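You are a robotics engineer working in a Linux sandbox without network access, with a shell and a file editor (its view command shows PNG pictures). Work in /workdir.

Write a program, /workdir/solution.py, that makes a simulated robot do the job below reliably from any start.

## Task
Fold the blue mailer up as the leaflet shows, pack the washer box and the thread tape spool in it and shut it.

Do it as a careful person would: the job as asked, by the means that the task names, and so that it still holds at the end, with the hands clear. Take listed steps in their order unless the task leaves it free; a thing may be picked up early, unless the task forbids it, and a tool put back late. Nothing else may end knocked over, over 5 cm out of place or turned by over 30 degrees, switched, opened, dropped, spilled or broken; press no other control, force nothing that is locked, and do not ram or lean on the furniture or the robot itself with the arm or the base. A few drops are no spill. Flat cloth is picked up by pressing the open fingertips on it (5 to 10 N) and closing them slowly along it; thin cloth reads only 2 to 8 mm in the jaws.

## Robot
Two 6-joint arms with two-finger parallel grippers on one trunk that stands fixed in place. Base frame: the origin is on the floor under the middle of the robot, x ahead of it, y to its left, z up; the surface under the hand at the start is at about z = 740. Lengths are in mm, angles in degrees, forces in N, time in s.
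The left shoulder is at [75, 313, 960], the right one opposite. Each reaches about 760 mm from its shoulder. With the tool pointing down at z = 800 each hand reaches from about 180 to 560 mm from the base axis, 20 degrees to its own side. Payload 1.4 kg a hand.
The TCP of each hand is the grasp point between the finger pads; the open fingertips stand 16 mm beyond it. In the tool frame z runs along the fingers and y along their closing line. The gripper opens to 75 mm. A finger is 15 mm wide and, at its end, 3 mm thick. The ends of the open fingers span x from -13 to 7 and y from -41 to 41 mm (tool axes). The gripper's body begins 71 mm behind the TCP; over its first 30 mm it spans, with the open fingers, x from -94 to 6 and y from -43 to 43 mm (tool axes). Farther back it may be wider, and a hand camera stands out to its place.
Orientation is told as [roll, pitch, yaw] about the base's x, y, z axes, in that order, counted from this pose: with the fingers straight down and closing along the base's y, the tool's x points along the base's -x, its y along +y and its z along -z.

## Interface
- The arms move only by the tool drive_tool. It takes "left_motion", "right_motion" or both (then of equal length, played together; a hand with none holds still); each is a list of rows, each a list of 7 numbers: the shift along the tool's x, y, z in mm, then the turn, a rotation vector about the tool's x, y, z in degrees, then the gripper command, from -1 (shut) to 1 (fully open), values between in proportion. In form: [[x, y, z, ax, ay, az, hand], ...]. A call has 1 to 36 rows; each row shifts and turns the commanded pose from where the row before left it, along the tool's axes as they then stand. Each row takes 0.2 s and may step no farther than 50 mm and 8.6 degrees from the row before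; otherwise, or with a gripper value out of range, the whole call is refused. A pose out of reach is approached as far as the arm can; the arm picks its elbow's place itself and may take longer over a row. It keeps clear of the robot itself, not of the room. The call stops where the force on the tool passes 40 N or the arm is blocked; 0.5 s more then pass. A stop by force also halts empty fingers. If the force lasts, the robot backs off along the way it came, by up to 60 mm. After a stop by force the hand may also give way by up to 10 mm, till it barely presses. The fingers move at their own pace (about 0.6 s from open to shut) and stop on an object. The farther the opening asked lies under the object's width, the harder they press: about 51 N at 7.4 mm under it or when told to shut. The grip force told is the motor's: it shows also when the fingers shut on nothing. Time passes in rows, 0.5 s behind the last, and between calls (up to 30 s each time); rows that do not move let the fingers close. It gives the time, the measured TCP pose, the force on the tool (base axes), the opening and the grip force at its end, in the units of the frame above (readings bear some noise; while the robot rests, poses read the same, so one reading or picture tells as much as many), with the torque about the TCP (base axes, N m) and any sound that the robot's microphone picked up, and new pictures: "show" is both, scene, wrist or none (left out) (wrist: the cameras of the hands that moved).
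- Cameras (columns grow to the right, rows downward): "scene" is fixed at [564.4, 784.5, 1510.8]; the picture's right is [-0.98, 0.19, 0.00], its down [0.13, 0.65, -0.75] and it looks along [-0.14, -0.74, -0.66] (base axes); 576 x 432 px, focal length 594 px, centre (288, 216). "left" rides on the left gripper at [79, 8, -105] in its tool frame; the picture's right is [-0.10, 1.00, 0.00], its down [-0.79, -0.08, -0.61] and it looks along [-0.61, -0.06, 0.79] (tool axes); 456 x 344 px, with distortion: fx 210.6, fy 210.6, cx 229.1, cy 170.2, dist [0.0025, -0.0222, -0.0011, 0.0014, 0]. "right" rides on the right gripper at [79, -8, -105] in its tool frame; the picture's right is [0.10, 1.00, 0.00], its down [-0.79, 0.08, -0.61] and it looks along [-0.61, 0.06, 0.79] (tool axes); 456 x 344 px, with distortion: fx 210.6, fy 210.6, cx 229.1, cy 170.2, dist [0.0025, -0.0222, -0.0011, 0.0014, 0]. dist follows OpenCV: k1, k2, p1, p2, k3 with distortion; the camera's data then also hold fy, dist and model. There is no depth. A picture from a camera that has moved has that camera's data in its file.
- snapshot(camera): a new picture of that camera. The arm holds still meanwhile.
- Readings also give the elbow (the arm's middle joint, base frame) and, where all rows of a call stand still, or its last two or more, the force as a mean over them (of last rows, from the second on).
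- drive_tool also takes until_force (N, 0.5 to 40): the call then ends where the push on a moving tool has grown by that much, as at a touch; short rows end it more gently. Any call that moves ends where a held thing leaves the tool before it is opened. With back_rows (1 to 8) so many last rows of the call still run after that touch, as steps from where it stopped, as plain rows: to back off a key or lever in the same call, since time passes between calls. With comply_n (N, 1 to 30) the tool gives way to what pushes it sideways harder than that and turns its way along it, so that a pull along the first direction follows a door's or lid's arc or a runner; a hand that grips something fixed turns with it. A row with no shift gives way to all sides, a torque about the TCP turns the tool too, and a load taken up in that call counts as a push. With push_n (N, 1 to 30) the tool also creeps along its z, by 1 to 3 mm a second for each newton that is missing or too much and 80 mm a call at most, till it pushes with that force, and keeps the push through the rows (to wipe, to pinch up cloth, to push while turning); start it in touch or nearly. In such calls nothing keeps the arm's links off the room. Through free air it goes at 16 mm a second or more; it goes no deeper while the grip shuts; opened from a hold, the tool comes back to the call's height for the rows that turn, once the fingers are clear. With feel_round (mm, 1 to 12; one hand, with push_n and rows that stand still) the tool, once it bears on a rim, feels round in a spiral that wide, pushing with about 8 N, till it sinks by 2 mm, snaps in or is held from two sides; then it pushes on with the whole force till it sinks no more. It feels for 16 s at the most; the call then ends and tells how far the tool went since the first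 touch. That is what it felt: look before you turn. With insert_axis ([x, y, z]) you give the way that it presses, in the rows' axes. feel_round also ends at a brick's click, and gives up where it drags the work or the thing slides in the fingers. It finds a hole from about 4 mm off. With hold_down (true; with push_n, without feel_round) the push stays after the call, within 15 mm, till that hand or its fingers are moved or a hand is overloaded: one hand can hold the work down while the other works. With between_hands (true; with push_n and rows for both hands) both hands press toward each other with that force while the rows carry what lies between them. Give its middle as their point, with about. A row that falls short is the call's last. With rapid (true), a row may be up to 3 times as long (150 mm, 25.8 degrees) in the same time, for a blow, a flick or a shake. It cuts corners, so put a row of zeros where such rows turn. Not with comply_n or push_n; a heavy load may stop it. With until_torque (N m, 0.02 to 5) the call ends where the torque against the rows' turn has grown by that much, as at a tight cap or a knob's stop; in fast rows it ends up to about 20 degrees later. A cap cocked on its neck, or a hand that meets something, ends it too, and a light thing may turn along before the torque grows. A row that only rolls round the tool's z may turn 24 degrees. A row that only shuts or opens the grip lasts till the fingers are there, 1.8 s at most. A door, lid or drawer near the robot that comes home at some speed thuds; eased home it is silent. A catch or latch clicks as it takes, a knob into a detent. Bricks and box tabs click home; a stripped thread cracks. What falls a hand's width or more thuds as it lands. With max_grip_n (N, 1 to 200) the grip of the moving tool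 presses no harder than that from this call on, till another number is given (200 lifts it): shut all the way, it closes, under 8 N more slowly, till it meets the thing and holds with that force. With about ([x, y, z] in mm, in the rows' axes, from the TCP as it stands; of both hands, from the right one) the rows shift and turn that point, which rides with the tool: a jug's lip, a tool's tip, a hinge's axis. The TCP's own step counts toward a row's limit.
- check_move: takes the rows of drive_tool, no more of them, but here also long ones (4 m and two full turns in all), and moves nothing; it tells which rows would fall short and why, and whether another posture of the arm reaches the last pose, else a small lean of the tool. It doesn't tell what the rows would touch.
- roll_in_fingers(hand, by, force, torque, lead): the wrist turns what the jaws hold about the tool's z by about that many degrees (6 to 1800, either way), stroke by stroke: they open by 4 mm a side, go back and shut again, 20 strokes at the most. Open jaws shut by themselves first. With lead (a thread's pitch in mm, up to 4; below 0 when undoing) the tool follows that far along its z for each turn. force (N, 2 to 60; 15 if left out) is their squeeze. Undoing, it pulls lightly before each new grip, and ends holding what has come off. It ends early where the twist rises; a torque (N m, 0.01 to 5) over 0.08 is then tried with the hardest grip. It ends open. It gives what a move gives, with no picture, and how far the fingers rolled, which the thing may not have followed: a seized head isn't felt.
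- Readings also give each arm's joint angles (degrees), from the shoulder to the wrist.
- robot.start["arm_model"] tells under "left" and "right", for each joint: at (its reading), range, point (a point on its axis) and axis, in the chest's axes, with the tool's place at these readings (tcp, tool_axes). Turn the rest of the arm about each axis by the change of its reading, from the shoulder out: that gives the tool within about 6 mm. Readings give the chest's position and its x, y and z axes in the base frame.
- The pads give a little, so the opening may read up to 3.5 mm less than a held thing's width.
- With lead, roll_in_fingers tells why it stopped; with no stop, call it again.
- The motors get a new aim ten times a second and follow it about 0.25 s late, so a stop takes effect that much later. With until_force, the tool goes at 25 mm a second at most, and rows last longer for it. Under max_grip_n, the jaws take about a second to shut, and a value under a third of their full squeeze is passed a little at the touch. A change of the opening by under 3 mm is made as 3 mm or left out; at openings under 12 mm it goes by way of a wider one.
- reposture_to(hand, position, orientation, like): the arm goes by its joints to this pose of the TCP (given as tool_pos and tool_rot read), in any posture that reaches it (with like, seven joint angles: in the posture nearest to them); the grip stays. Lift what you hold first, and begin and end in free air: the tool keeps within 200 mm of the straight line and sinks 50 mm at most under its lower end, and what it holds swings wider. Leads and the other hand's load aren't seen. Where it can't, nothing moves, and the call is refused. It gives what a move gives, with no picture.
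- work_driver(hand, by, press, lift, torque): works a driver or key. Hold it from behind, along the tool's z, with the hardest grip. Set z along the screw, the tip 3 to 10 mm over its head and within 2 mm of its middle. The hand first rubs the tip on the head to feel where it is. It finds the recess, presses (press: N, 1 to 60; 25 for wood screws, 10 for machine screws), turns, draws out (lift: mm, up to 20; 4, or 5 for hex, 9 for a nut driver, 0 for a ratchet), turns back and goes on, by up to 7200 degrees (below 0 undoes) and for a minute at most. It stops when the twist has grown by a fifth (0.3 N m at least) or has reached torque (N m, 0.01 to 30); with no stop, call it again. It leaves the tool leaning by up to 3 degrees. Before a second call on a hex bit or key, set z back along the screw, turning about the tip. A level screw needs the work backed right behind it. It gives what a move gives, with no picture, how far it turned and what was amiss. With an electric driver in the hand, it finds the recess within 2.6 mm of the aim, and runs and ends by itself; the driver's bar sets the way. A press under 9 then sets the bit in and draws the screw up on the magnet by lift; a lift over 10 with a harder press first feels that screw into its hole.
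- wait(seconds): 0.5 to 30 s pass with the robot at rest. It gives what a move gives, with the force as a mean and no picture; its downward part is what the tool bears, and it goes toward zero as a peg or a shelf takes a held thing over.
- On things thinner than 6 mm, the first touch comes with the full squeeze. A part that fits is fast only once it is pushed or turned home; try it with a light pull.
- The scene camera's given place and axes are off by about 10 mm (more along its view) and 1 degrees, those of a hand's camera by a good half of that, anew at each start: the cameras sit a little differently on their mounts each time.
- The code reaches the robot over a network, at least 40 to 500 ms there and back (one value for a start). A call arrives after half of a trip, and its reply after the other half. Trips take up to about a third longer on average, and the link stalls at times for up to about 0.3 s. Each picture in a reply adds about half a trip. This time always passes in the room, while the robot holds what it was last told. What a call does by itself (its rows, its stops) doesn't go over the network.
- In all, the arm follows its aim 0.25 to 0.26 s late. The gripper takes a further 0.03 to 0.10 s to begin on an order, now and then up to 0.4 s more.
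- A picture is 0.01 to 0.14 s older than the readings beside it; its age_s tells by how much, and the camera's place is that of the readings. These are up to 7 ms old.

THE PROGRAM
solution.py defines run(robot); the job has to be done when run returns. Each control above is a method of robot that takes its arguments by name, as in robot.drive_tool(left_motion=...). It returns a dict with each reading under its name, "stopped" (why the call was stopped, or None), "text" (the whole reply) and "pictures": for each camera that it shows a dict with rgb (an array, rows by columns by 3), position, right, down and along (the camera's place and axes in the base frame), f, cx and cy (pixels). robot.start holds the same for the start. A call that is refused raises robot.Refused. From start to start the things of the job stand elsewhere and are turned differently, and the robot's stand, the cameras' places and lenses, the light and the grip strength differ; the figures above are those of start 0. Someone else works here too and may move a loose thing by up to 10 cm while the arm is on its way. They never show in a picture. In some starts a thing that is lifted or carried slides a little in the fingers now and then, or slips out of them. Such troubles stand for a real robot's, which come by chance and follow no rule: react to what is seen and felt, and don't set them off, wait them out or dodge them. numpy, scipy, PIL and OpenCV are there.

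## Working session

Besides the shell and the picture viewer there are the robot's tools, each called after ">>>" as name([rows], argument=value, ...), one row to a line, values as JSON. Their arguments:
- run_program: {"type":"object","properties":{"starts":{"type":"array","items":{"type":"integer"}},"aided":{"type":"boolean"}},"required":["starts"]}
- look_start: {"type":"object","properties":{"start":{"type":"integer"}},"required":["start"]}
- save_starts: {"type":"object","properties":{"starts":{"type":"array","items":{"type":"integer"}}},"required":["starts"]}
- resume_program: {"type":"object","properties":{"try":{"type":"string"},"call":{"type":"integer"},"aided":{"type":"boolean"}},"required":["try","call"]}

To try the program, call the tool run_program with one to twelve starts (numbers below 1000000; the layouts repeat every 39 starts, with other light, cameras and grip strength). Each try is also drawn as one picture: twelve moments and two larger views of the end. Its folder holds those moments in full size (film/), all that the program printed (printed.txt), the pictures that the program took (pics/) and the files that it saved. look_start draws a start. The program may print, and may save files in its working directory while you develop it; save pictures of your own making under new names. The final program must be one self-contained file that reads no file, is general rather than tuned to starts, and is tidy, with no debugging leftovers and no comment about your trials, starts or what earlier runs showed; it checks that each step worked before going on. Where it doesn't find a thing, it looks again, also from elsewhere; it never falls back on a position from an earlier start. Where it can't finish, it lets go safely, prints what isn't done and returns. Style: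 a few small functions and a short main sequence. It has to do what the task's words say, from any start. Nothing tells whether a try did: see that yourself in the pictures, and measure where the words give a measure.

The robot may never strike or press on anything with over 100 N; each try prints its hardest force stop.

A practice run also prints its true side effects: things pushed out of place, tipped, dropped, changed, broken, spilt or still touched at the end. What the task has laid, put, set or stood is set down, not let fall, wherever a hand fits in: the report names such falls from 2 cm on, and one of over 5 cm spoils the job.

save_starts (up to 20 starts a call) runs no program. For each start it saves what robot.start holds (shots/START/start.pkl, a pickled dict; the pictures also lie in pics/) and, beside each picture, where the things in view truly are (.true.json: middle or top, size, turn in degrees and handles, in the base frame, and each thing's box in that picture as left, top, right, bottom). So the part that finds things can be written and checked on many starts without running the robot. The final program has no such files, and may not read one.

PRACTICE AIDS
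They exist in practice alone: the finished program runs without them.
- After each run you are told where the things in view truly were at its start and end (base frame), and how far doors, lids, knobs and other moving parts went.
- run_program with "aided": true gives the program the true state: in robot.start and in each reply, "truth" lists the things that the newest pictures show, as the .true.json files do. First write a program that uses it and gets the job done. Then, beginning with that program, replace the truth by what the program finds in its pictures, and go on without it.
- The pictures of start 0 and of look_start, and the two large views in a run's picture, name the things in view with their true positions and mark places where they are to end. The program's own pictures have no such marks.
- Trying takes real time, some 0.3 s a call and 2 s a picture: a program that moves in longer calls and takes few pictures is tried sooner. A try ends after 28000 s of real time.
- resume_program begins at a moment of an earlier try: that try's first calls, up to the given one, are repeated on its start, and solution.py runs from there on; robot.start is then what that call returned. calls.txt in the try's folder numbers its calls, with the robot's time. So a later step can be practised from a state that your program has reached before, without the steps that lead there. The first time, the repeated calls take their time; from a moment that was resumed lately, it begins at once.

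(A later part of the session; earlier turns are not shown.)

>>> run_program(starts=[33,72,28,30,31,32,34,35,37,38,6,12], aided=true)

```text
start 33: the program ran to its end; ended at 263 s after 103 calls; force stops 0; side effects: none; picture: runs/069_start33/film.png
truly, at the start (base frame, mm): blue mailer middle [437.0, 83.0, 741.0], turned -90.0 degrees; washer box middle [489.0, 586.0, 749.0], turned 142.0 degrees; blue mailer inside top [441.0, 83.0, 743.0], turned -90.0 degrees; thread tape spool middle [429.0, 409.0, 748.0], turned 73.0 degrees; blue mailer right inner wall middle [436.0, -98.0, 741.0], turned to 0.0 degrees (shut 90.0, open 0.0); blue mailer right wall top middle [436.0, -67.0, 741.0], turned to 0.0 degrees (shut 90.0, open 0.0); blue mailer right front ear middle [355.0, -25.0, 741.0], turned to -0.0 degrees (shut 90.0, open 0.0); blue mailer right outer wall middle [436.0, -34.0, 741.0], turned to -0.0 degrees (shut 90.0, open 0.0); blue mailer right back ear middle [518.0, -26.0, 741.0], turned to 0.0 degrees (shut 90.0, open 0.0)
truly, at the end (base frame, mm): blue mailer middle [354.0, 67.0, 742.0], turned -100.0 degrees; washer box middle [489.0, 586.0, 749.0], turned 142.0 degrees; blue mailer inside top [358.0, 66.0, 743.0], turned -100.0 degrees; thread tape spool middle [429.0, 409.0, 748.0], turned 73.0 degrees; blue mailer left wall top middle [382.0, 214.0, 742.0], turned to -0.2 degrees (shut 90.0, open 0.0); blue mailer left outer wall middle [376.0, 183.0, 742.0], turned to 0.0 degrees (shut 90.0, open 0.0); blue mailer left inner wall middle [387.0, 246.0, 742.0], turned to 0.2 degrees (shut 90.0, open 0.0); blue mailer left front ear middle [294.0, 189.0, 742.0], turned to 0.1 degrees (shut 90.0, open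 0.0); blue mailer left back ear middle [454.0, 159.0, 742.0], turned to 0.2 degrees (shut 90.0, open 0.0); blue mailer right inner wall middle [321.0, -112.0, 742.0], turned to 0.1 degrees (shut 90.0, open 0.0); blue mailer right wall top middle [327.0, -80.0, 742.0], turned to -0.1 degrees (shut 90.0, open 0.0); blue mailer front wall middle [273.0, 82.0, 742.0], turned to 0.1 degrees (shut 90.0, open 0.0); blue mailer right outer wall middle [333.0, -49.0, 742.0], turned to 0.0 degrees (shut 90.0, open 0.0); blue mailer right back ear middle [415.0, -55.0, 742.0], turned to 0.2 degrees (shut 90.0, open 0.0); blue mailer back wall middle [436.0, 52.0, 742.0], turned to -0.0 degrees (shut 90.0, open 0.0); blue mailer left lid wing middle [535.0, 134.0, 742.0], turned to 0.2 degrees (shut 90.0, open 0.0)
truly, parts that move: blue mailer right inner wall turns from 90 (shut) to 0 (open) degrees: 0 at the start, 0 to 0.3 on the way, 0.1 at the end; blue mailer right wall top turns from 90 (shut) to 0 (open) degrees: 0 at the start, -0.3 to 0 on the way, -0.1 at the end; blue mailer right front ear turns from 90 (shut) to 0 (open) degrees: -0 at the start, -0 to 0.1 on the way, 0 at the end; blue mailer right outer wall turns from 90 (shut) to 0 (open) degrees: -0 at the start, -0 to 0.3 on the way, 0 at the end; blue mailer right back ear turns from 90 (shut) to 0 (open) degrees: 0 at the start, 0 to 0.2 on the way, 0.2 at the end; blue mailer left inner wall turns from 90 (shut) to 0 (open) degrees: 0 at the start, 0 to 0.2 on the way, 0.2 at the end; blue mailer left wall top turns from 90 (shut) to 0 (open) degrees: 0 at the start, -0.2 to 0 on the way, -0.2 at the end; blue mailer left front ear turns from 90 (shut) to 0 (open) degrees: -0 at the start, -0 to 0.1 on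 the way, 0.1 at the end
TROUBLE swing_floor the front wall wasn't caught
TROUBLE swing_floor the front wall wasn't caught
TROUBLE swing_floor the front wall wasn't caught
TROUBLE swing_floor the front wall wasn't caught
FAILED swing the front wall wasn't caught

start 72: the program ran to its end; ended at 284 s after 103 calls; force stops 0; side effects: none; picture: runs/069_start72/film.png
truly, at the start (base frame, mm): blue mailer middle [437.0, 83.0, 741.0], turned -90.0 degrees; washer box middle [489.0, 586.0, 749.0], turned 142.0 degrees; blue mailer inside top [441.0, 83.0, 743.0], turned -90.0 degrees; thread tape spool middle [429.0, 409.0, 748.0], turned 73.0 degrees; blue mailer right inner wall middle [436.0, -98.0, 741.0], turned to 0.0 degrees (shut 90.0, open 0.0); blue mailer right wall top middle [436.0, -67.0, 741.0], turned to 0.0 degrees (shut 90.0, open 0.0); blue mailer right front ear middle [355.0, -25.0, 741.0], turned to -0.0 degrees (shut 90.0, open 0.0); blue mailer right outer wall middle [436.0, -34.0, 741.0], turned to -0.0 degrees (shut 90.0, open 0.0); blue mailer right back ear middle [518.0, -26.0, 741.0], turned to 0.0 degrees (shut 90.0, open 0.0)
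truly, at the end (base frame, mm): blue mailer middle [345.0, 38.0, 741.0], turned -107.0 degrees; washer box middle [489.0, 586.0, 749.0], turned 142.0 degrees; blue mailer inside top [349.0, 36.0, 743.0], turned -107.0 degrees; thread tape spool middle [429.0, 409.0, 748.0], turned 73.0 degrees; blue mailer left wall top middle [389.0, 181.0, 742.0], turned to -0.1 degrees (shut 90.0, open 0.0); blue mailer left inner wall middle [399.0, 211.0, 742.0], turned to 0.1 degrees (shut 90.0, open 0.0); blue mailer left outer wall middle [380.0, 150.0, 742.0], turned to 0.0 degrees (shut 90.0, open 0.0); blue mailer left front ear middle [299.0, 165.0, 742.0], turned to 0.1 degrees (shut 90.0, open 0.0); blue mailer right inner wall middle [291.0, -136.0, 742.0], turned to 0.1 degrees (shut 90.0, open 0.0); blue mailer right wall top middle [300.0, -106.0, 742.0], turned to -0.1 degrees (shut 90.0, open 0.0); blue mailer right back ear middle [391.0, -90.0, 742.0], turned to 0.3 degrees (shut 90.0, open 0.0); blue mailer left back ear middle [455.0, 117.0, 742.0], turned to 0.4 degrees (shut 90.0, open 0.0); blue mailer right outer wall middle [310.0, -75.0, 742.0], turned to 0.0 degrees (shut 90.0, open 0.0); blue mailer right lid wing middle [473.0, -105.0, 742.0], turned to 0.5 degrees (shut 90.0, open 0.0); blue mailer front wall middle [266.0, 62.0, 742.0], turned to 0.1 degrees (shut 90.0, open 0.0); blue mailer back wall middle [424.0, 13.0, 741.0], turned to -0.0 degrees (shut 90.0, open 0.0)
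truly, parts that move: blue mailer right inner wall turns from 90 (shut) to 0 (open) degrees: 0 at the start, 0 to 0.1 on the way, 0.1 at the end; blue mailer right wall top turns from 90 (shut) to 0 (open) degrees: 0 at the start, -0.1 to 0 on the way, -0.1 at the end; blue mailer right front ear turns from 90 (shut) to 0 (open) degrees: -0 at the start, -0 to 0.1 on the way, 0.1 at the end; blue mailer right outer wall turns from 90 (shut) to 0 (open) degrees: -0 at the start, -0 to 0.1 on the way, 0 at the end; blue mailer right back ear turns from 90 (shut) to 0 (open) degrees: 0 at the start, 0 to 0.3 on the way, 0.3 at the end; blue mailer left inner wall turns from 90 (shut) to 0 (open) degrees: 0 at the start, 0 to 0.3 on the way, 0.1 at the end; blue mailer left wall top turns from 90 (shut) to 0 (open) degrees: 0 at the start, -0.2 to 0 on the way, -0.1 at the end; blue mailer left front ear turns from 90 (shut) to 0 (open) degrees: -0 at the start, -0 to 0.1 on the way, 0.1 at the end
TROUBLE swing_floor the front wall wasn't caught
TROUBLE swing_floor the front wall wasn't caught
TROUBLE swing_floor the front wall wasn't caught
TROUBLE swing_floor the front wall wasn't caught
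FAILED swing the front wall wasn't caught

start 28: the program ran to its end; ended at 704 s after 218 calls; force stops 0; side effects: none; picture: runs/069_start28/film.png
truly, at the start (base frame, mm): blue mailer middle [277.0, -183.0, 741.0], turned -124.0 degrees; washer box middle [420.0, 78.0, 749.0], turned 25.0 degrees; blue mailer inside top [280.0, -185.0, 743.0], turned -124.0 degrees; thread tape spool middle [492.0, 35.0, 748.0], turned 24.0 degrees; blue mailer right back ear middle [285.0, -318.0, 741.0], turned to 0.0 degrees (shut 90.0, open 0.0); blue mailer back wall middle [346.0, -229.0, 741.0], turned to -0.0 degrees (shut 90.0, open 0.0); blue mailer right outer wall middle [212.0, -280.0, 741.0], turned to -0.0 degrees (shut 90.0, open 0.0); blue mailer right wall top middle [194.0, -307.0, 741.0], turned to 0.0 degrees (shut 90.0, open 0.0); blue mailer right lid wing middle [360.0, -356.0, 741.0], turned to 0.0 degrees (shut 90.0, open 0.0); blue mailer lid middle [414.0, -274.0, 741.0], turned to -0.0 degrees (shut 90.0, open 0.0); blue mailer right inner wall middle [176.0, -334.0, 741.0], turned to 0.0 degrees (shut 90.0, open 0.0); blue mailer right front ear middle [149.0, -228.0, 741.0], turned to -0.0 degrees (shut 90.0, open 0.0); blue mailer front wall middle [208.0, -137.0, 741.0], turned to 0.0 degrees (shut 90.0, open 0.0); blue mailer left back ear middle [405.0, -138.0, 741.0], turned to 0.0 degrees (shut 90.0, open 0.0); blue mailer left outer wall middle [342.0, -85.0, 741.0], turned to -0.0 degrees (shut 90.0, open 0.0); blue mailer left lid wing middle [469.0, -192.0, 741.0], turned to 0.0 degrees (shut 90.0, open 0.0)
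truly, at the end (base frame, mm): blue mailer right wall top middle [375.0, -88.0, 799.0], turned to 92.8 degrees (shut 90.0, open 0.0); blue mailer left wall top middle [382.0, 82.0, 799.0], turned to 92.3 degrees (shut 90.0, open 0.0); blue mailer right outer wall middle [374.0, -92.0, 771.0], turned to 89.5 degrees (shut 90.0, open 0.0); blue mailer right inner wall middle [375.0, -85.0, 771.0], turned to 86.5 degrees (shut 90.0, open 0.0); blue mailer right lid wing middle [376.0, -78.0, 776.0], turned to 94.9 degrees (shut 90.0, open 0.0); blue mailer left outer wall middle [382.0, 85.0, 771.0], turned to 89.5 degrees (shut 90.0, open 0.0); blue mailer left lid wing middle [382.0, 73.0, 776.0], turned to 91.5 degrees (shut 90.0, open 0.0); blue mailer left inner wall middle [381.0, 78.0, 771.0], turned to 87.0 degrees (shut 90.0, open 0.0); blue mailer lid middle [378.0, -3.0, 797.0], turned to 91.3 degrees (shut 90.0, open 0.0); blue mailer front wall middle [324.0, -1.0, 770.0], turned to 89.2 degrees (shut 90.0, open 0.0); blue mailer back wall middle [431.0, -6.0, 771.0], turned to 91.2 degrees (shut 90.0, open 0.0); leaflet middle [579.0, -442.0, 873.0], turned -139.0 degrees; yellow dish towel middle [699.0, -43.0, 767.0], its own corners [[734.0, -161.0, 746.0], [697.0, -59.0, 741.0], [661.0, 32.0, 741.0], [761.0, -17.0, 741.0]], 17% lying open
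truly, parts that move: blue mailer right back ear turns from 90 (shut) to 0 (open) degrees: 0 at the start, -3.9 to 148.7 on the way, 89.5 at the end; blue mailer back wall turns from 90 (shut) to 0 (open) degrees: -0 at the start, -0.1 to 137.4 on the way, 91.2 at the end; blue mailer right outer wall turns from 90 (shut) to 0 (open) degrees: -0 at the start, -0 to 90.4 on the way, 89.5 at the end; blue mailer right wall top turns from 90 (shut) to 0 (open) degrees: 0 at the start, -0.2 to 98.6 on the way, 92.8 at the end; blue mailer right lid wing turns from 90 (shut) to 0 (open) degrees: 0 at the start, -1.7 to 160.5 on the way, 94.9 at the end; blue mailer lid turns from 90 (shut) to 0 (open) degrees: -0 at the start, -1.5 to 91.3 on the way, 91.3 at the end; blue mailer right inner wall turns from 90 (shut) to 0 (open) degrees: 0 at the start, 0 to 108.8 on the way, 86.5 at the end; blue mailer right front ear turns from 90 (shut) to 0 (open) degrees: -0 at the start, -4.9 to 157.5 on the way, 89.5 at the end

start 30: the program ran to its end; ended at 606 s after 198 calls; force stops 0; side effects: none; picture: runs/069_start30/film.png
truly, at the start (base frame, mm): blue mailer middle [416.0, -2.0, 741.0], turned -166.0 degrees; washer box middle [624.0, 252.0, 749.0], turned -45.0 degrees; blue mailer inside top [417.0, -6.0, 743.0], turned -166.0 degrees; thread tape spool middle [690.0, 181.0, 748.0], turned 46.0 degrees; blue mailer right back ear middle [330.0, -107.0, 741.0], turned to 0.0 degrees (shut 90.0, open 0.0); blue mailer right outer wall middle [302.0, -30.0, 741.0], turned to -0.0 degrees (shut 90.0, open 0.0); blue mailer right wall top middle [271.0, -37.0, 741.0], turned to 0.0 degrees (shut 90.0, open 0.0); blue mailer right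 inner wall middle [240.0, -45.0, 741.0], turned to 0.0 degrees (shut 90.0, open 0.0); blue mailer right lid wing middle [359.0, -186.0, 741.0], turned to 0.0 degrees (shut 90.0, open 0.0); blue mailer back wall middle [436.0, -83.0, 741.0], turned to -0.0 degrees (shut 90.0, open 0.0); blue mailer right front ear middle [292.0, 52.0, 741.0], turned to -0.0 degrees (shut 90.0, open 0.0); blue mailer lid middle [455.0, -162.0, 741.0], turned to -0.0 degrees (shut 90.0, open 0.0); blue mailer front wall middle [397.0, 78.0, 741.0], turned to 0.0 degrees (shut 90.0, open 0.0); blue mailer left front ear middle [503.0, 103.0, 741.0], turned to -0.0 degrees (shut 90.0, open 0.0); blue mailer tuck flap middle [473.0, -238.0, 741.0], turned to -0.0 degrees (shut 90.0, open 0.0); blue mailer left back ear middle [541.0, -56.0, 741.0], turned to 0.0 degrees (shut 90.0, open 0.0)
truly, at the end (base frame, mm): blue mailer right wall top middle [397.0, -91.0, 799.0], turned to 92.9 degrees (shut 90.0, open 0.0); blue mailer left wall top middle [401.0, 80.0, 799.0], turned to 92.5 degrees (shut 90.0, open 0.0); blue mailer right outer wall middle [397.0, -94.0, 771.0], turned to 89.5 degrees (shut 90.0, open 0.0); blue mailer right inner wall middle [397.0, -87.0, 771.0], turned to 86.4 degrees (shut 90.0, open 0.0); blue mailer right lid wing middle [398.0, -81.0, 776.0], turned to 94.4 degrees (shut 90.0, open 0.0); blue mailer left outer wall middle [401.0, 83.0, 771.0], turned to 89.5 degrees (shut 90.0, open 0.0); blue mailer left inner wall middle [401.0, 76.0, 771.0], turned to 86.8 degrees (shut 90.0, open 0.0); blue mailer left lid wing middle [402.0, 70.0, 776.0], turned to 93.8 degrees (shut 90.0, open 0.0); blue mailer lid middle [400.0, -5.0, 797.0], turned to 91.5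 degrees (shut 90.0, open 0.0); blue mailer front wall middle [345.0, -4.0, 770.0], turned to 89.4 degrees (shut 90.0, open 0.0); blue mailer back wall middle [452.0, -7.0, 771.0], turned to 91.1 degrees (shut 90.0, open 0.0)
truly, parts that move: blue mailer right back ear turns from 90 (shut) to 0 (open) degrees: 0 at the start, -3.6 to 153.3 on the way, 89.5 at the end; blue mailer right outer wall turns from 90 (shut) to 0 (open) degrees: -0 at the start, -0.1 to 90.4 on the way, 89.5 at the end; blue mailer right wall top turns from 90 (shut) to 0 (open) degrees: 0 at the start, -0.1 to 99 on the way, 92.9 at the end; blue mailer right inner wall turns from 90 (shut) to 0 (open) degrees: 0 at the start, 0 to 107.7 on the way, 86.4 at the end; blue mailer right lid wing turns from 90 (shut) to 0 (open) degrees: 0 at the start, -1.6 to 159.9 on the way, 94.4 at the end; blue mailer back wall turns from 90 (shut) to 0 (open) degrees: -0 at the start, -0 to 137.4 on the way, 91.1 at the end; blue mailer right front ear turns from 90 (shut) to 0 (open) degrees: -0 at the start, -4.2 to 159.2 on the way, 89.5 at the end; blue mailer lid turns from 90 (shut) to 0 (open) degrees: -0 at the start, -1.9 to 91.5 on the way, 91.5 at the end

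start 31: the program ran to its end; ended at 566 s after 210 calls; force stops 0; side effects: none; picture: runs/069_start31/film.png
truly, at the start (base frame, mm): blue mailer middle [354.0, -127.0, 741.0], turned -173.0 degrees; washer box middle [492.0, 89.0, 749.0], turned 22.0 degrees; blue mailer inside top [355.0, -131.0, 743.0], turned -173.0 degrees; thread tape spool middle [602.0, -34.0, 748.0], turned 54.0 degrees; blue mailer back wall middle [364.0, -210.0, 741.0], turned to -0.0 degrees (shut 90.0, open 0.0); blue mailer lid middle [374.0, -290.0, 741.0], turned to -0.0 degrees (shut 90.0, open 0.0); blue mailer right lid wing middle [276.0, -303.0, 741.0], turned to 0.0 degrees (shut 90.0, open 0.0); blue mailer right back ear middle [256.0, -221.0, 741.0], turned to 0.0 degrees (shut 90.0, open 0.0); blue mailer tuck flap middle [383.0, -368.0, 741.0], turned to -0.0 degrees (shut 90.0, open 0.0); blue mailer left lid wing middle [471.0, -279.0, 741.0], turned to 0.0 degrees (shut 90.0, open 0.0); blue mailer left back ear middle [472.0, -195.0, 741.0], turned to 0.0 degrees (shut 90.0, open 0.0); blue mailer right outer wall middle [237.0, -141.0, 741.0], turned to -0.0 degrees (shut 90.0, open 0.0); blue mailer right wall top middle [205.0, -145.0, 741.0], turned to 0.0 degrees (shut 90.0, open 0.0); blue mailer left outer wall middle [471.0, -113.0, 741.0], turned to -0.0 degrees (shut 90.0, open 0.0); blue mailer right inner wall middle [174.0, -149.0, 741.0], turned to 0.0 degrees (shut 90.0, open 0.0); blue mailer front wall middle [344.0, -45.0, 741.0], turned to 0.0 degrees (shut 90.0, open 0.0)
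truly, at the end (base frame, mm): blue mailer right wall top middle [356.0, -105.0, 799.0], turned to 92.9 degrees (shut 90.0, open 0.0); blue mailer left wall top middle [371.0, 65.0, 799.0], turned to 92.5 degrees (shut 90.0, open 0.0); blue mailer right outer wall middle [356.0, -108.0, 771.0], turned to 89.5 degrees (shut 90.0, open 0.0); blue mailer left outer wall middle [371.0, 69.0, 771.0], turned to 89.5 degrees (shut 90.0, open 0.0); blue mailer right inner wall middle [357.0, -101.0, 771.0], turned to 86.4 degrees (shut 90.0, open 0.0); blue mailer right lid wing middle [358.0, -95.0, 776.0], turned to 94.3 degrees (shut 90.0, open 0.0); blue mailer left inner wall middle [371.0, 61.0, 771.0], turned to 86.8 degrees (shut 90.0, open 0.0); blue mailer left lid wing middle [371.0, 55.0, 776.0], turned to 94.9 degrees (shut 90.0, open 0.0); blue mailer lid middle [364.0, -20.0, 797.0], turned to 91.4 degrees (shut 90.0, open 0.0); blue mailer front wall middle [310.0, -15.0, 770.0], turned to 89.3 degrees (shut 90.0, open 0.0); blue mailer back wall middle [417.0, -24.0, 771.0], turned to 91.1 degrees (shut 90.0, open 0.0); leaflet middle [678.0, -458.0, 873.0], turned -136.0 degrees
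truly, parts that move: blue mailer back wall turns from 90 (shut) to 0 (open) degrees: -0 at the start, -0 to 137.3 on the way, 91.1 at the end; blue mailer lid turns from 90 (shut) to 0 (open) degrees: -0 at the start, -1.7 to 91.4 on the way, 91.4 at the end; blue mailer right lid wing turns from 90 (shut) to 0 (open) degrees: 0 at the start, -2.4 to 160.5 on the way, 94.3 at the end; blue mailer right back ear turns from 90 (shut) to 0 (open) degrees: 0 at the start, -3.5 to 155.8 on the way, 89.5 at the end; blue mailer tuck flap turns from 90 (shut) to 0 (open) degrees: -0 at the start, -1.1 to 125.8 on the way, 88.1 at the end; blue mailer left lid wing turns from 90 (shut) to 0 (open) degrees: 0 at the start, -0.7 to 161.3 on the way, 94.9 at the end; blue mailer left back ear turns from 90 (shut) to 0 (open) degrees: 0 at the start, -1.2 to 151.6 on the way, 89.5 at the end; blue mailer right outer wall turns from 90 (shut) to 0 (open) degrees: -0 at the start, -0 to 90.4 on the way, 89.5 at the end

start 32: the program ran to its end; ended at 717 s after 235 calls; force stops 0; side effects: none; picture: runs/069_start32/film.png
truly, at the start (base frame, mm): blue mailer middle [312.0, -102.0, 741.0], turned -172.0 degrees; washer box middle [504.0, 159.0, 749.0], turned -178.0 degrees; blue mailer inside top [312.0, -106.0, 743.0], turned -172.0 degrees; thread tape spool middle [612.0, 76.0, 748.0], turned 40.0 degrees; blue mailer back wall middle [324.0, -184.0, 741.0], turned to -0.0 degrees (shut 90.0, open 0.0); blue mailer right back ear middle [216.0, -198.0, 741.0], turned to 0.0 degrees (shut 90.0, open 0.0); blue mailer right outer wall middle [195.0, -119.0, 741.0], turned to -0.0 degrees (shut 90.0, open 0.0); blue mailer front wall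 middle [300.0, -20.0, 741.0], turned to 0.0 degrees (shut 90.0, open 0.0); blue mailer lid middle [335.0, -265.0, 741.0], turned to -0.0 degrees (shut 90.0, open 0.0); blue mailer left back ear middle [431.0, -167.0, 741.0], turned to 0.0 degrees (shut 90.0, open 0.0); blue mailer left outer wall middle [428.0, -85.0, 741.0], turned to -0.0 degrees (shut 90.0, open 0.0); blue mailer right wall top middle [163.0, -123.0, 741.0], turned to 0.0 degrees (shut 90.0, open 0.0); blue mailer right front ear middle [193.0, -37.0, 741.0], turned to -0.0 degrees (shut 90.0, open 0.0); blue mailer right lid wing middle [238.0, -279.0, 741.0], turned to 0.0 degrees (shut 90.0, open 0.0); blue mailer left wall top middle [460.0, -81.0, 741.0], turned to 0.0 degrees (shut 90.0, open 0.0); blue mailer left front ear middle [407.0, -6.0, 741.0], turned to -0.0 degrees (shut 90.0, open 0.0)
truly, at the end (base frame, mm): blue mailer right wall top middle [346.0, -92.0, 799.0], turned to 92.6 degrees (shut 90.0, open 0.0); blue mailer left wall top middle [348.0, 78.0, 799.0], turned to 92.3 degrees (shut 90.0, open 0.0); blue mailer right outer wall middle [346.0, -95.0, 771.0], turned to 89.5 degrees (shut 90.0, open 0.0); blue mailer right lid wing middle [347.0, -82.0, 776.0], turned to 93.8 degrees (shut 90.0, open 0.0); blue mailer right inner wall middle [346.0, -88.0, 771.0], turned to 86.7 degrees (shut 90.0, open 0.0); blue mailer left outer wall middle [348.0, 82.0, 771.0], turned to 89.5 degrees (shut 90.0, open 0.0); blue mailer left inner wall middle [348.0, 75.0, 771.0], turned to 86.9 degrees (shut 90.0, open 0.0); blue mailer left lid wing middle [348.0, 69.0, 776.0], turned to 94.1 degrees (shut 90.0, open 0.0); blue mailer lid middle [347.0, -7.0, 797.0], turned to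 91.4 degrees (shut 90.0, open 0.0); blue mailer tuck flap middle [295.0, -6.0, 769.0], turned to 88.2 degrees (shut 90.0, open 0.0); blue mailer front wall middle [292.0, -6.0, 770.0], turned to 89.3 degrees (shut 90.0, open 0.0); leaflet middle [714.0, -388.0, 873.0], turned -114.0 degrees
truly, parts that move: blue mailer back wall turns from 90 (shut) to 0 (open) degrees: -0 at the start, -0 to 137.4 on the way, 91.2 at the end; blue mailer right back ear turns from 90 (shut) to 0 (open) degrees: 0 at the start, -3.7 to 152 on the way, 89.5 at the end; blue mailer right outer wall turns from 90 (shut) to 0 (open) degrees: -0 at the start, -0.4 to 90.4 on the way, 89.5 at the end; blue mailer front wall turns from 90 (shut) to 0 (open) degrees: 0 at the start, 0 to 137.6 on the way, 89.3 at the end; blue mailer lid turns from 90 (shut) to 0 (open) degrees: -0 at the start, -1.5 to 91.4 on the way, 91.4 at the end; blue mailer left back ear turns from 90 (shut) to 0 (open) degrees: 0 at the start, -1.2 to 150 on the way, 89.5 at the end; blue mailer left outer wall turns from 90 (shut) to 0 (open) degrees: -0 at the start, -0 to 90.5 on the way, 89.5 at the end; blue mailer right wall top turns from 90 (shut) to 0 (open) degrees: 0 at the start, -0.1 to 98.9 on the way, 92.6 at the end
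TROUBLE clear_way the washer box wasn't caught

start 34: the program ran to its end; ended at 617 s after 212 calls; force stops 0; side effects: none; picture: runs/069_start34/film.png
truly, at the start (base frame, mm): blue mailer middle [306.0, -292.0, 741.0], turned -122.0 degrees; washer box middle [435.0, 47.0, 749.0], turned 131.0 degrees; blue mailer inside top [309.0, -294.0, 743.0], turned -122.0 degrees; thread tape spool middle [553.0, 10.0, 748.0], turned 69.0 degrees; blue mailer right outer wall middle [243.0, -391.0, 741.0], turned to -0.0 degrees (shut 90.0, open 0.0); blue mailer back wall middle [376.0, -336.0, 741.0], turned to -0.0 degrees (shut 90.0, open 0.0); blue mailer front wall middle [235.0, -248.0, 741.0], turned to 0.0 degrees (shut 90.0, open 0.0); blue mailer right back ear middle [317.0, -427.0, 741.0], turned to 0.0 degrees (shut 90.0, open 0.0); blue mailer right front ear middle [179.0, -341.0, 741.0], turned to -0.0 degrees (shut 90.0, open 0.0); blue mailer right wall top middle [226.0, -419.0, 741.0], turned to 0.0 degrees (shut 90.0, open 0.0); blue mailer right inner wall middle [210.0, -446.0, 741.0], turned to 0.0 degrees (shut 90.0, open 0.0); blue mailer left outer wall middle [368.0, -192.0, 741.0], turned to -0.0 degrees (shut 90.0, open 0.0); blue mailer lid middle [445.0, -379.0, 741.0], turned to -0.0 degrees (shut 90.0, open 0.0); blue mailer left back ear middle [432.0, -243.0, 741.0], turned to 0.0 degrees (shut 90.0, open 0.0); blue mailer left front ear middle [294.0, -156.0, 741.0], turned to -0.0 degrees (shut 90.0, open 0.0); blue mailer right lid wing middle [394.0, -462.0, 741.0], turned to 0.0 degrees (shut 90.0, open 0.0)
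truly, at the end (base frame, mm): blue mailer right wall top middle [374.0, -108.0, 799.0], turned to 92.8 degrees (shut 90.0, open 0.0); blue mailer left wall top middle [384.0, 62.0, 799.0], turned to 92.2 degrees (shut 90.0, open 0.0); blue mailer right outer wall middle [374.0, -112.0, 771.0], turned to 89.5 degrees (shut 90.0, open 0.0); blue mailer right inner wall middle [375.0, -105.0, 771.0], turned to 86.5 degrees (shut 90.0, open 0.0); blue mailer right lid wing middle [376.0, -99.0, 776.0], turned to 94.1 degrees (shut 90.0, open 0.0); blue mailer left outer wall middle [384.0, 65.0, 771.0], turned to 89.5 degrees (shut 90.0, open 0.0); blue mailer left inner wall middle [384.0, 58.0, 771.0], turned to 87.1 degrees (shut 90.0, open 0.0); blue mailer left lid wing middle [384.0, 52.0, 776.0], turned to 93.6 degrees (shut 90.0, open 0.0); blue mailer lid middle [380.0, -23.0, 797.0], turned to 91.4 degrees (shut 90.0, open 0.0); blue mailer front wall middle [325.0, -20.0, 770.0], turned to 89.3 degrees (shut 90.0, open 0.0); blue mailer back wall middle [433.0, -26.0, 771.0], turned to 91.1 degrees (shut 90.0, open 0.0); yellow dish towel middle [762.0, -114.0, 769.0], its own corners [[805.0, -232.0, 746.0], [768.0, -130.0, 741.0], [741.0, -24.0, 741.0], [828.0, -92.0, 741.0]], 16% lying open
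truly, parts that move: blue mailer right outer wall turns from 90 (shut) to 0 (open) degrees: -0 at the start, -0 to 90.4 on the way, 89.5 at the end; blue mailer back wall turns from 90 (shut) to 0 (open) degrees: -0 at the start, -0 to 137.5 on the way, 91.1 at the end; blue mailer front wall turns from 90 (shut) to 0 (open) degrees: 0 at the start, 0 to 138.3 on the way, 89.3 at the end; blue mailer right back ear turns from 90 (shut) to 0 (open) degrees: 0 at the start, -3.9 to 152.8 on the way, 89.5 at the end; blue mailer right front ear turns from 90 (shut) to 0 (open) degrees: -0 at the start, -5 to 161.2 on the way, 89.5 at the end; blue mailer right wall top turns from 90 (shut) to 0 (open) degrees: 0 at the start, -0.2 to 99 on the way, 92.8 at the end; blue mailer right inner wall turns from 90 (shut) to 0 (open) degrees: 0 at the start, 0 to 109.7 on the way, 86.5 at the end; blue mailer left outer wall turns from 90 (shut) to 0 (open) degrees: -0 at the start, -0 to 90.4 on the way, 89.5 at the end

start 35: the program ran to its end; ended at 633 s after 225 calls; force stops 0; side effects: none; picture: runs/069_start35/film.png
truly, at the start (base frame, mm): blue mailer middle [297.0, -203.0, 741.0], turned -148.0 degrees; washer box middle [425.0, 130.0, 749.0], turned 151.0 degrees; blue mailer inside top [299.0, -206.0, 743.0], turned -148.0 degrees; thread tape spool middle [554.0, 86.0, 748.0], turned 65.0 degrees; blue mailer back wall middle [340.0, -274.0, 741.0], turned to -0.0 degrees (shut 90.0, open 0.0); blue mailer left back ear middle [432.0, -215.0, 741.0], turned to 0.0 degrees (shut 90.0, open 0.0); blue mailer left outer wall middle [397.0, -141.0, 741.0], turned to -0.0 degrees (shut 90.0, open 0.0); blue mailer front wall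 middle [253.0, -132.0, 741.0], turned to 0.0 degrees (shut 90.0, open 0.0); blue mailer right back ear middle [247.0, -329.0, 741.0], turned to 0.0 degrees (shut 90.0, open 0.0); blue mailer lid middle [383.0, -343.0, 741.0], turned to -0.0 degrees (shut 90.0, open 0.0); blue mailer right outer wall middle [197.0, -264.0, 741.0], turned to -0.0 degrees (shut 90.0, open 0.0); blue mailer left wall top middle [424.0, -124.0, 741.0], turned to 0.0 degrees (shut 90.0, open 0.0); blue mailer left lid wing middle [467.0, -292.0, 741.0], turned to 0.0 degrees (shut 90.0, open 0.0); blue mailer left front ear middle [346.0, -76.0, 741.0], turned to -0.0 degrees (shut 90.0, open 0.0); blue mailer right wall top middle [169.0, -281.0, 741.0], turned to 0.0 degrees (shut 90.0, open 0.0); blue mailer right lid wing middle [300.0, -395.0, 741.0], turned to 0.0 degrees (shut 90.0, open 0.0)
truly, at the end (base frame, mm): blue mailer right wall top middle [392.0, -76.0, 799.0], turned to 92.8 degrees (shut 90.0, open 0.0); blue mailer left wall top middle [394.0, 94.0, 799.0], turned to 91.7 degrees (shut 90.0, open 0.0); blue mailer right outer wall middle [392.0, -79.0, 771.0], turned to 89.5 degrees (shut 90.0, open 0.0); blue mailer left outer wall middle [394.0, 98.0, 771.0], turned to 89.5 degrees (shut 90.0, open 0.0); blue mailer right lid wing middle [392.0, -67.0, 776.0], turned to 91.9 degrees (shut 90.0, open 0.0); blue mailer right inner wall middle [392.0, -72.0, 771.0], turned to 86.5 degrees (shut 90.0, open 0.0); blue mailer left inner wall middle [394.0, 91.0, 771.0], turned to 87.6 degrees (shut 90.0, open 0.0); blue mailer left lid wing middle [395.0, 85.0, 776.0], turned to 93.7 degrees (shut 90.0, open 0.0); blue mailer lid middle [393.0, 9.0, 797.0], turned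 to 91.3 degrees (shut 90.0, open 0.0); blue mailer front wall middle [338.0, 10.0, 770.0], turned to 89.2 degrees (shut 90.0, open 0.0); blue mailer back wall middle [446.0, 9.0, 771.0], turned to 91.2 degrees (shut 90.0, open 0.0); leaflet middle [621.0, -418.0, 873.0], turned -125.0 degrees; yellow dish towel middle [727.0, -7.0, 769.0], its own corners [[769.0, -126.0, 746.0], [733.0, -24.0, 741.0], [706.0, 82.0, 741.0], [792.0, 14.0, 741.0]], 16% lying open
truly, parts that move: blue mailer back wall turns from 90 (shut) to 0 (open) degrees: -0 at the start, -0 to 137.7 on the way, 91.2 at the end; blue mailer left back ear turns from 90 (shut) to 0 (open) degrees: 0 at the start, -1.2 to 152.6 on the way, 89.5 at the end; blue mailer left outer wall turns from 90 (shut) to 0 (open) degrees: -0 at the start, -0 to 90.5 on the way, 89.5 at the end; blue mailer front wall turns from 90 (shut) to 0 (open) degrees: 0 at the start, 0 to 137.9 on the way, 89.2 at the end; blue mailer right back ear turns from 90 (shut) to 0 (open) degrees: 0 at the start, -5 to 153.4 on the way, 89.5 at the end; blue mailer lid turns from 90 (shut) to 0 (open) degrees: -0 at the start, -2.2 to 91.3 on the way, 91.3 at the end; blue mailer right outer wall turns from 90 (shut) to 0 (open) degrees: -0 at the start, -0.3 to 90.4 on the way, 89.5 at the end; blue mailer left wall top turns from 90 (shut) to 0 (open) degrees: 0 at the start, -0.3 to 92.2 on the way, 91.7 at the end

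start 37: the program ran to its end; ended at 622 s after 216 calls; force stops 0; side effects: none; picture: runs/069_start37/film.png
truly, at the start (base frame, mm): blue mailer middle [244.0, -131.0, 741.0], turned -135.0 degrees; washer box middle [383.0, 83.0, 749.0], turned 145.0 degrees; blue mailer inside top [247.0, -134.0, 743.0], turned -135.0 degrees; thread tape spool middle [488.0, 42.0, 748.0], turned 45.0 degrees; blue mailer back wall middle [303.0, -190.0, 741.0], turned to -0.0 degrees (shut 90.0, open 0.0); blue mailer right back ear middle [225.0, -266.0, 741.0], turned to 0.0 degrees (shut 90.0, open 0.0); blue mailer lid middle [361.0, -248.0, 741.0], turned to -0.0 degrees (shut 90.0, open 0.0); blue mailer right outer wall middle [161.0, -214.0, 741.0], turned to -0.0 degrees (shut 90.0, open 0.0); blue mailer left back ear middle [379.0, -112.0, 741.0], turned to 0.0 degrees (shut 90.0, open 0.0); blue mailer right lid wing middle [292.0, -317.0, 741.0], turned to 0.0 degrees (shut 90.0, open 0.0); blue mailer right wall top middle [138.0, -237.0, 741.0], turned to 0.0 degrees (shut 90.0, open 0.0); blue mailer front wall middle [186.0, -73.0, 741.0], turned to 0.0 degrees (shut 90.0, open 0.0); blue mailer left outer wall middle [327.0, -48.0, 741.0], turned to -0.0 degrees (shut 90.0, open 0.0); blue mailer left lid wing middle [430.0, -179.0, 741.0], turned to 0.0 degrees (shut 90.0, open 0.0); blue mailer right front ear middle [110.0, -150.0, 741.0], turned to -0.0 degrees (shut 90.0, open 0.0); blue mailer right inner wall middle [116.0, -260.0, 741.0], turned to 0.0 degrees (shut 90.0, open 0.0)
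truly, at the end (base frame, mm): blue mailer right wall top middle [371.0, -82.0, 799.0], turned to 92.9 degrees (shut 90.0, open 0.0); blue mailer left wall top middle [383.0, 88.0, 799.0], turned to 92.2 degrees (shut 90.0, open 0.0); blue mailer right outer wall middle [371.0, -85.0, 771.0], turned to 89.5 degrees (shut 90.0, open 0.0); blue mailer right inner wall middle [371.0, -78.0, 771.0], turned to 86.4 degrees (shut 90.0, open 0.0); blue mailer right lid wing middle [372.0, -72.0, 776.0], turned to 94.3 degrees (shut 90.0, open 0.0); blue mailer left outer wall middle [384.0, 91.0, 771.0], turned to 89.5 degrees (shut 90.0, open 0.0); blue mailer left inner wall middle [383.0, 84.0, 771.0], turned to 87.1 degrees (shut 90.0, open 0.0); blue mailer left lid wing middle [384.0, 78.0, 776.0], turned to 93.6 degrees (shut 90.0, open 0.0); blue mailer lid middle [378.0, 3.0, 797.0], turned to 91.4 degrees (shut 90.0, open 0.0); blue mailer front wall middle [323.0, 7.0, 770.0], turned to 89.3 degrees (shut 90.0, open 0.0); blue mailer back wall middle [430.0, -1.0, 771.0], turned to 91.1 degrees (shut 90.0, open 0.0); leaflet middle [554.0, -441.0, 873.0], turned -135.0 degrees; yellow dish towel middle [692.0, -43.0, 769.0], its own corners [[734.0, -161.0, 746.0], [697.0, -60.0, 741.0], [670.0, 46.0, 741.0], [757.0, -21.0, 741.0]], 16% lying open
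truly, parts that move: blue mailer back wall turns from 90 (shut) to 0 (open) degrees: -0 at the start, -0.1 to 137.7 on the way, 91.1 at the end; blue mailer right back ear turns from 90 (shut) to 0 (open) degrees: 0 at the start, -3.7 to 151 on the way, 89.5 at the end; blue mailer lid turns from 90 (shut) to 0 (open) degrees: -0 at the start, -1.8 to 91.4 on the way, 91.4 at the end; blue mailer right outer wall turns from 90 (shut) to 0 (open) degrees: -0 at the start, -0.1 to 90.4 on the way, 89.5 at the end; blue mailer left back ear turns from 90 (shut) to 0 (open) degrees: 0 at the start, -1.2 to 151.6 on the way, 89.5 at the end; blue mailer right lid wing turns from 90 (shut) to 0 (open) degrees: 0 at the start, -1.1 to 160.1 on the way, 94.3 at the end; blue mailer right wall top turns from 90 (shut) to 0 (open) degrees: 0 at the start, -0.1 to 98.7 on the way, 92.9 at the end; blue mailer front wall turns from 90 (shut) to 0 (open) degrees: 0 at the start, 0 to 137.9 on the way, 89.3 at the end

start 38: the program ran to its end; ended at 574 s after 213 calls; force stops 0; side effects: none; picture: runs/069_start38/film.png
truly, at the start (base frame, mm): blue mailer middle [322.0, -199.0, 741.0], turned -130.0 degrees; washer box middle [488.0, 138.0, 749.0], turned 106.0 degrees; blue mailer inside top [325.0, -201.0, 743.0], turned -130.0 degrees; thread tape spool middle [595.0, 34.0, 748.0], turned 11.0 degrees; blue mailer front wall middle [259.0, -145.0, 741.0], turned to 0.0 degrees (shut 90.0, open 0.0); blue mailer right front ear middle [190.0, -229.0, 741.0], turned to -0.0 degrees (shut 90.0, open 0.0); blue mailer right outer wall middle [246.0, -288.0, 741.0], turned to -0.0 degrees (shut 90.0, open 0.0); blue mailer back wall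 middle [386.0, -252.0, 741.0], turned to -0.0 degrees (shut 90.0, open 0.0); blue mailer left front ear middle [329.0, -63.0, 741.0], turned to -0.0 degrees (shut 90.0, open 0.0); blue mailer right wall top middle [225.0, -313.0, 741.0], turned to -0.0 degrees (shut 90.0, open 0.0); blue mailer left outer wall middle [398.0, -109.0, 741.0], turned to -0.0 degrees (shut 90.0, open 0.0); blue mailer right back ear middle [314.0, -334.0, 741.0], turned to 0.0 degrees (shut 90.0, open 0.0); blue mailer right inner wall middle [205.0, -337.0, 741.0], turned to 0.0 degrees (shut 90.0, open 0.0); blue mailer left wall top middle [418.0, -84.0, 741.0], turned to 0.0 degrees (shut 90.0, open 0.0); blue mailer left back ear middle [454.0, -168.0, 741.0], turned to 0.0 degrees (shut 90.0, open 0.0); blue mailer left inner wall middle [439.0, -60.0, 741.0], turned to 0.0 degrees (shut 90.0, open 0.0)
truly, at the end (base frame, mm): blue mailer left wall top middle [375.0, 85.0, 799.0], turned to 92.5 degrees (shut 90.0, open 0.0); blue mailer right wall top middle [360.0, -85.0, 799.0], turned to 92.8 degrees (shut 90.0, open 0.0); blue mailer left outer wall middle [376.0, 88.0, 771.0], turned to 89.5 degrees (shut 90.0, open 0.0); blue mailer right outer wall middle [360.0, -88.0, 771.0], turned to 89.5 degrees (shut 90.0, open 0.0); blue mailer left inner wall middle [375.0, 81.0, 771.0], turned to 86.8 degrees (shut 90.0, open 0.0); blue mailer left lid wing middle [375.0, 75.0, 776.0], turned to 94.5 degrees (shut 90.0, open 0.0); blue mailer right inner wall middle [360.0, -81.0, 771.0], turned to 86.5 degrees (shut 90.0, open 0.0); blue mailer right lid wing middle [362.0, -75.0, 776.0], turned to 94.3 degrees (shut 90.0, open 0.0); blue mailer lid middle [368.0, 0.0, 797.0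], turned to 91.4 degrees (shut 90.0, open 0.0); blue mailer front wall middle [314.0, 5.0, 770.0], turned to 89.3 degrees (shut 90.0, open 0.0); blue mailer back wall middle [421.0, -5.0, 771.0], turned to 91.2 degrees (shut 90.0, open 0.0); leaflet middle [696.0, -432.0, 873.0], turned -150.0 degrees
truly, parts that move: blue mailer front wall turns from 90 (shut) to 0 (open) degrees: 0 at the start, 0 to 138.2 on the way, 89.3 at the end; blue mailer right front ear turns from 90 (shut) to 0 (open) degrees: -0 at the start, -4.9 to 160.6 on the way, 89.5 at the end; blue mailer right outer wall turns from 90 (shut) to 0 (open) degrees: -0 at the start, -0 to 90.4 on the way, 89.5 at the end; blue mailer back wall turns from 90 (shut) to 0 (open) degrees: -0 at the start, -0 to 137.6 on the way, 91.2 at the end; blue mailer left front ear turns from 90 (shut) to 0 (open) degrees: -0 at the start, -4.9 to 153.2 on the way, 89.5 at the end; blue mailer right wall top turns from 90 (shut) to 0 (open) degrees: -0 at the start, -0.2 to 99 on the way, 92.8 at the end; blue mailer left outer wall turns from 90 (shut) to 0 (open) degrees: -0 at the start, -0 to 90.4 on the way, 89.5 at the end; blue mailer right back ear turns from 90 (shut) to 0 (open) degrees: 0 at the start, -3.6 to 154.8 on the way, 89.5 at the end

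start 6: the program ran to its end; ended at 760 s after 237 calls; force stops 0; side effects: none; picture: runs/069_start6/film.png
truly, at the start (base frame, mm): blue mailer middle [299.0, -219.0, 741.0], turned -46.0 degrees; washer box middle [492.0, 168.0, 749.0], turned 30.0 degrees; blue mailer inside top [302.0, -216.0, 743.0], turned -46.0 degrees; thread tape spool middle [506.0, 47.0, 748.0], turned 63.0 degrees; blue mailer back wall middle [359.0, -162.0, 741.0], turned to -0.0 degrees (shut 90.0, open 0.0); blue mailer right outer wall middle [380.0, -304.0, 741.0], turned to -0.0 degrees (shut 90.0, open 0.0); blue mailer front wall middle [239.0, -277.0, 741.0], turned to 0.0 degrees (shut 90.0, open 0.0); blue mailer right back ear middle [433.0, -241.0, 741.0], turned to 0.0 degrees (shut 90.0, open 0.0); blue mailer right wall top middle [403.0, -327.0, 741.0], turned to 0.0 degrees (shut 90.0, open 0.0); blue mailer right front ear middle [315.0, -354.0, 741.0], turned to -0.0 degrees (shut 90.0, open 0.0); blue mailer left outer wall middle [217.0, -135.0, 741.0], turned to -0.0 degrees (shut 90.0, open 0.0); blue mailer left back ear middle [282.0, -84.0, 741.0], turned to 0.0 degrees (shut 90.0, open 0.0); blue mailer lid middle [417.0, -105.0, 741.0], turned to -0.0 degrees (shut 90.0, open 0.0); blue mailer right lid wing middle [486.0, -176.0, 741.0], turned to 0.0 degrees (shut 90.0, open 0.0); blue mailer right inner wall middle [425.0, -350.0, 741.0], turned to 0.0 degrees (shut 90.0, open 0.0); blue mailer left front ear middle [165.0, -198.0, 741.0], turned to -0.0 degrees (shut 90.0, open 0.0)
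truly, at the end (base frame, mm): blue mailer right wall top middle [375.0, -76.0, 799.0], turned to 92.8 degrees (shut 90.0, open 0.0); blue mailer left wall top middle [388.0, 94.0, 799.0], turned to 92.2 degrees (shut 90.0, open 0.0); blue mailer right outer wall middle [375.0, -79.0, 771.0], turned to 89.5 degrees (shut 90.0, open 0.0); blue mailer left outer wall middle [388.0, 98.0, 771.0], turned to 89.5 degrees (shut 90.0, open 0.0); blue mailer right inner wall middle [375.0, -72.0, 771.0], turned to 86.5 degrees (shut 90.0, open 0.0); blue mailer right lid wing middle [376.0, -66.0, 776.0], turned to 94.3 degrees (shut 90.0, open 0.0); blue mailer left inner wall middle [388.0, 91.0, 771.0], turned to 87.1 degrees (shut 90.0, open 0.0); blue mailer left lid wing middle [388.0, 84.0, 776.0], turned to 95.0 degrees (shut 90.0, open 0.0); blue mailer lid middle [382.0, 9.0, 797.0], turned to 91.4 degrees (shut 90.0, open 0.0); blue mailer front wall middle [327.0, 14.0, 770.0], turned to 89.3 degrees (shut 90.0, open 0.0); blue mailer back wall middle [435.0, 5.0, 771.0], turned to 91.1 degrees (shut 90.0, open 0.0); leaflet middle [621.0, -348.0, 873.0], turned -120.0 degrees; yellow dish towel middle [727.0, -8.0, 769.0], its own corners [[770.0, -126.0, 746.0], [733.0, -24.0, 741.0], [706.0, 81.0, 741.0], [792.0, 14.0, 741.0]], 16% lying open
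truly, parts that move: blue mailer back wall turns from 90 (shut) to 0 (open) degrees: -0 at the start, -0 to 137.4 on the way, 91.1 at the end; blue mailer right outer wall turns from 90 (shut) to 0 (open) degrees: -0 at the start, -0.3 to 90.4 on the way, 89.5 at the end; blue mailer front wall turns from 90 (shut) to 0 (open) degrees: 0 at the start, 0 to 137.6 on the way, 89.3 at the end; blue mailer right back ear turns from 90 (shut) to 0 (open) degrees: 0 at the start, -3.6 to 150.7 on the way, 89.5 at the end; blue mailer right wall top turns from 90 (shut) to 0 (open) degrees: 0 at the start, -0.1 to 99.2 on the way, 92.8 at the end; blue mailer right front ear turns from 90 (shut) to 0 (open) degrees: -0 at the start, -3.9 to 158.9 on the way, 89.5 at the end; blue mailer left outer wall turns from 90 (shut) to 0 (open) degrees: -0 at the start, -0 to 90.5 on the way, 89.5 at the end; blue mailer left back ear turns from 90 (shut) to 0 (open) degrees: 0 at the start, -1.2 to 146.7 on the way, 89.5 at the end
TROUBLE fold_side the side has sprung open

start 12: the program ran to its end; ended at 624 s after 219 calls; force stops 0; side effects: none; picture: runs/069_start12/film.png
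truly, at the start (base frame, mm): blue mailer middle [251.0, -128.0, 741.0], turned -139.0 degrees; washer box middle [430.0, 102.0, 749.0], turned -136.0 degrees; blue mailer inside top [254.0, -131.0, 743.0], turned -139.0 degrees; thread tape spool middle [528.0, 100.0, 748.0], turned 54.0 degrees; blue mailer back wall middle [306.0, -191.0, 741.0], turned to -0.0 degrees (shut 90.0, open 0.0); blue mailer lid middle [359.0, -252.0, 741.0], turned to -0.0 degrees (shut 90.0, open 0.0); blue mailer right lid wing middle [286.0, -317.0, 741.0], turned to 0.0 degrees (shut 90.0, open 0.0); blue mailer left lid wing middle [434.0, -188.0, 741.0], turned to 0.0 degrees (shut 90.0, open 0.0); blue mailer right back ear middle [223.0, -261.0, 741.0], turned to 0.0 degrees (shut 90.0, open 0.0); blue mailer left back ear middle [387.0, -118.0, 741.0], turned to 0.0 degrees (shut 90.0, open 0.0); blue mailer tuck flap middle [410.0, -310.0, 741.0], turned to -0.0 degrees (shut 90.0, open 0.0); blue mailer right outer wall middle [163.0, -205.0, 741.0], turned to -0.0 degrees (shut 90.0, open 0.0); blue mailer left outer wall middle [340.0, -51.0, 741.0], turned to -0.0 degrees (shut 90.0, open 0.0); blue mailer right wall top middle [138.0, -226.0, 741.0], turned to 0.0 degrees (shut 90.0, open 0.0); blue mailer left wall top middle [364.0, -29.0, 741.0], turned to 0.0 degrees (shut 90.0, open 0.0); blue mailer front wall middle [197.0, -66.0, 741.0], turned to 0.0 degrees (shut 90.0, open 0.0)
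truly, at the end (base frame, mm): blue mailer right wall top middle [397.0, -86.0, 799.0], turned to 92.9 degrees (shut 90.0, open 0.0); blue mailer left wall top middle [402.0, 84.0, 799.0], turned to 92.4 degrees (shut 90.0, open 0.0); blue mailer right outer wall middle [397.0, -89.0, 771.0], turned to 89.5 degrees (shut 90.0, open 0.0); blue mailer left outer wall middle [402.0, 88.0, 771.0], turned to 89.5 degrees (shut 90.0, open 0.0); blue mailer right inner wall middle [397.0, -82.0, 771.0], turned to 86.3 degrees (shut 90.0, open 0.0); blue mailer right lid wing middle [398.0, -76.0, 776.0], turned to 93.5 degrees (shut 90.0, open 0.0); blue mailer left inner wall middle [402.0, 81.0, 771.0], turned to 86.9 degrees (shut 90.0, open 0.0); blue mailer left lid wing middle [403.0, 74.0, 776.0], turned to 95.7 degrees (shut 90.0, open 0.0); blue mailer lid middle [400.0, -1.0, 797.0], turned to 91.3 degrees (shut 90.0, open 0.0); blue mailer front wall middle [345.0, 1.0, 770.0], turned to 89.2 degrees (shut 90.0, open 0.0); blue mailer back wall middle [453.0, -2.0, 771.0], turned to 91.2 degrees (shut 90.0, open 0.0); leaflet middle [622.0, -420.0, 873.0], turned -135.0 degrees; yellow dish towel middle [727.0, -8.0, 769.0], its own corners [[770.0, -126.0, 746.0], [733.0, -24.0, 741.0], [706.0, 81.0, 741.0], [792.0, 14.0, 741.0]], 16% lying open
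truly, parts that move: blue mailer back wall turns from 90 (shut) to 0 (open) degrees: -0 at the start, -0 to 137.7 on the way, 91.2 at the end; blue mailer lid turns from 90 (shut) to 0 (open) degrees: -0 at the start, -1.5 to 91.4 on the way, 91.3 at the end; blue mailer right lid wing turns from 90 (shut) to 0 (open) degrees: 0 at the start, -1.6 to 164.2 on the way, 93.5 at the end; blue mailer left lid wing turns from 90 (shut) to 0 (open) degrees: 0 at the start, 0 to 162.4 on the way, 95.7 at the end; blue mailer right back ear turns from 90 (shut) to 0 (open) degrees: 0 at the start, -3.7 to 151.2 on the way, 89.5 at the end; blue mailer left back ear turns from 90 (shut) to 0 (open) degrees: 0 at the start, -1.2 to 152.2 on the way, 89.5 at the end; blue mailer tuck flap turns from 90 (shut) to 0 (open) degrees: -0 at the start, -1.3 to 124.7 on the way, 88.2 at the end; blue mailer right outer wall turns from 90 (shut) to 0 (open) degrees: -0 at the start, -0 to 90.4 on the way, 89.5 at the end
```

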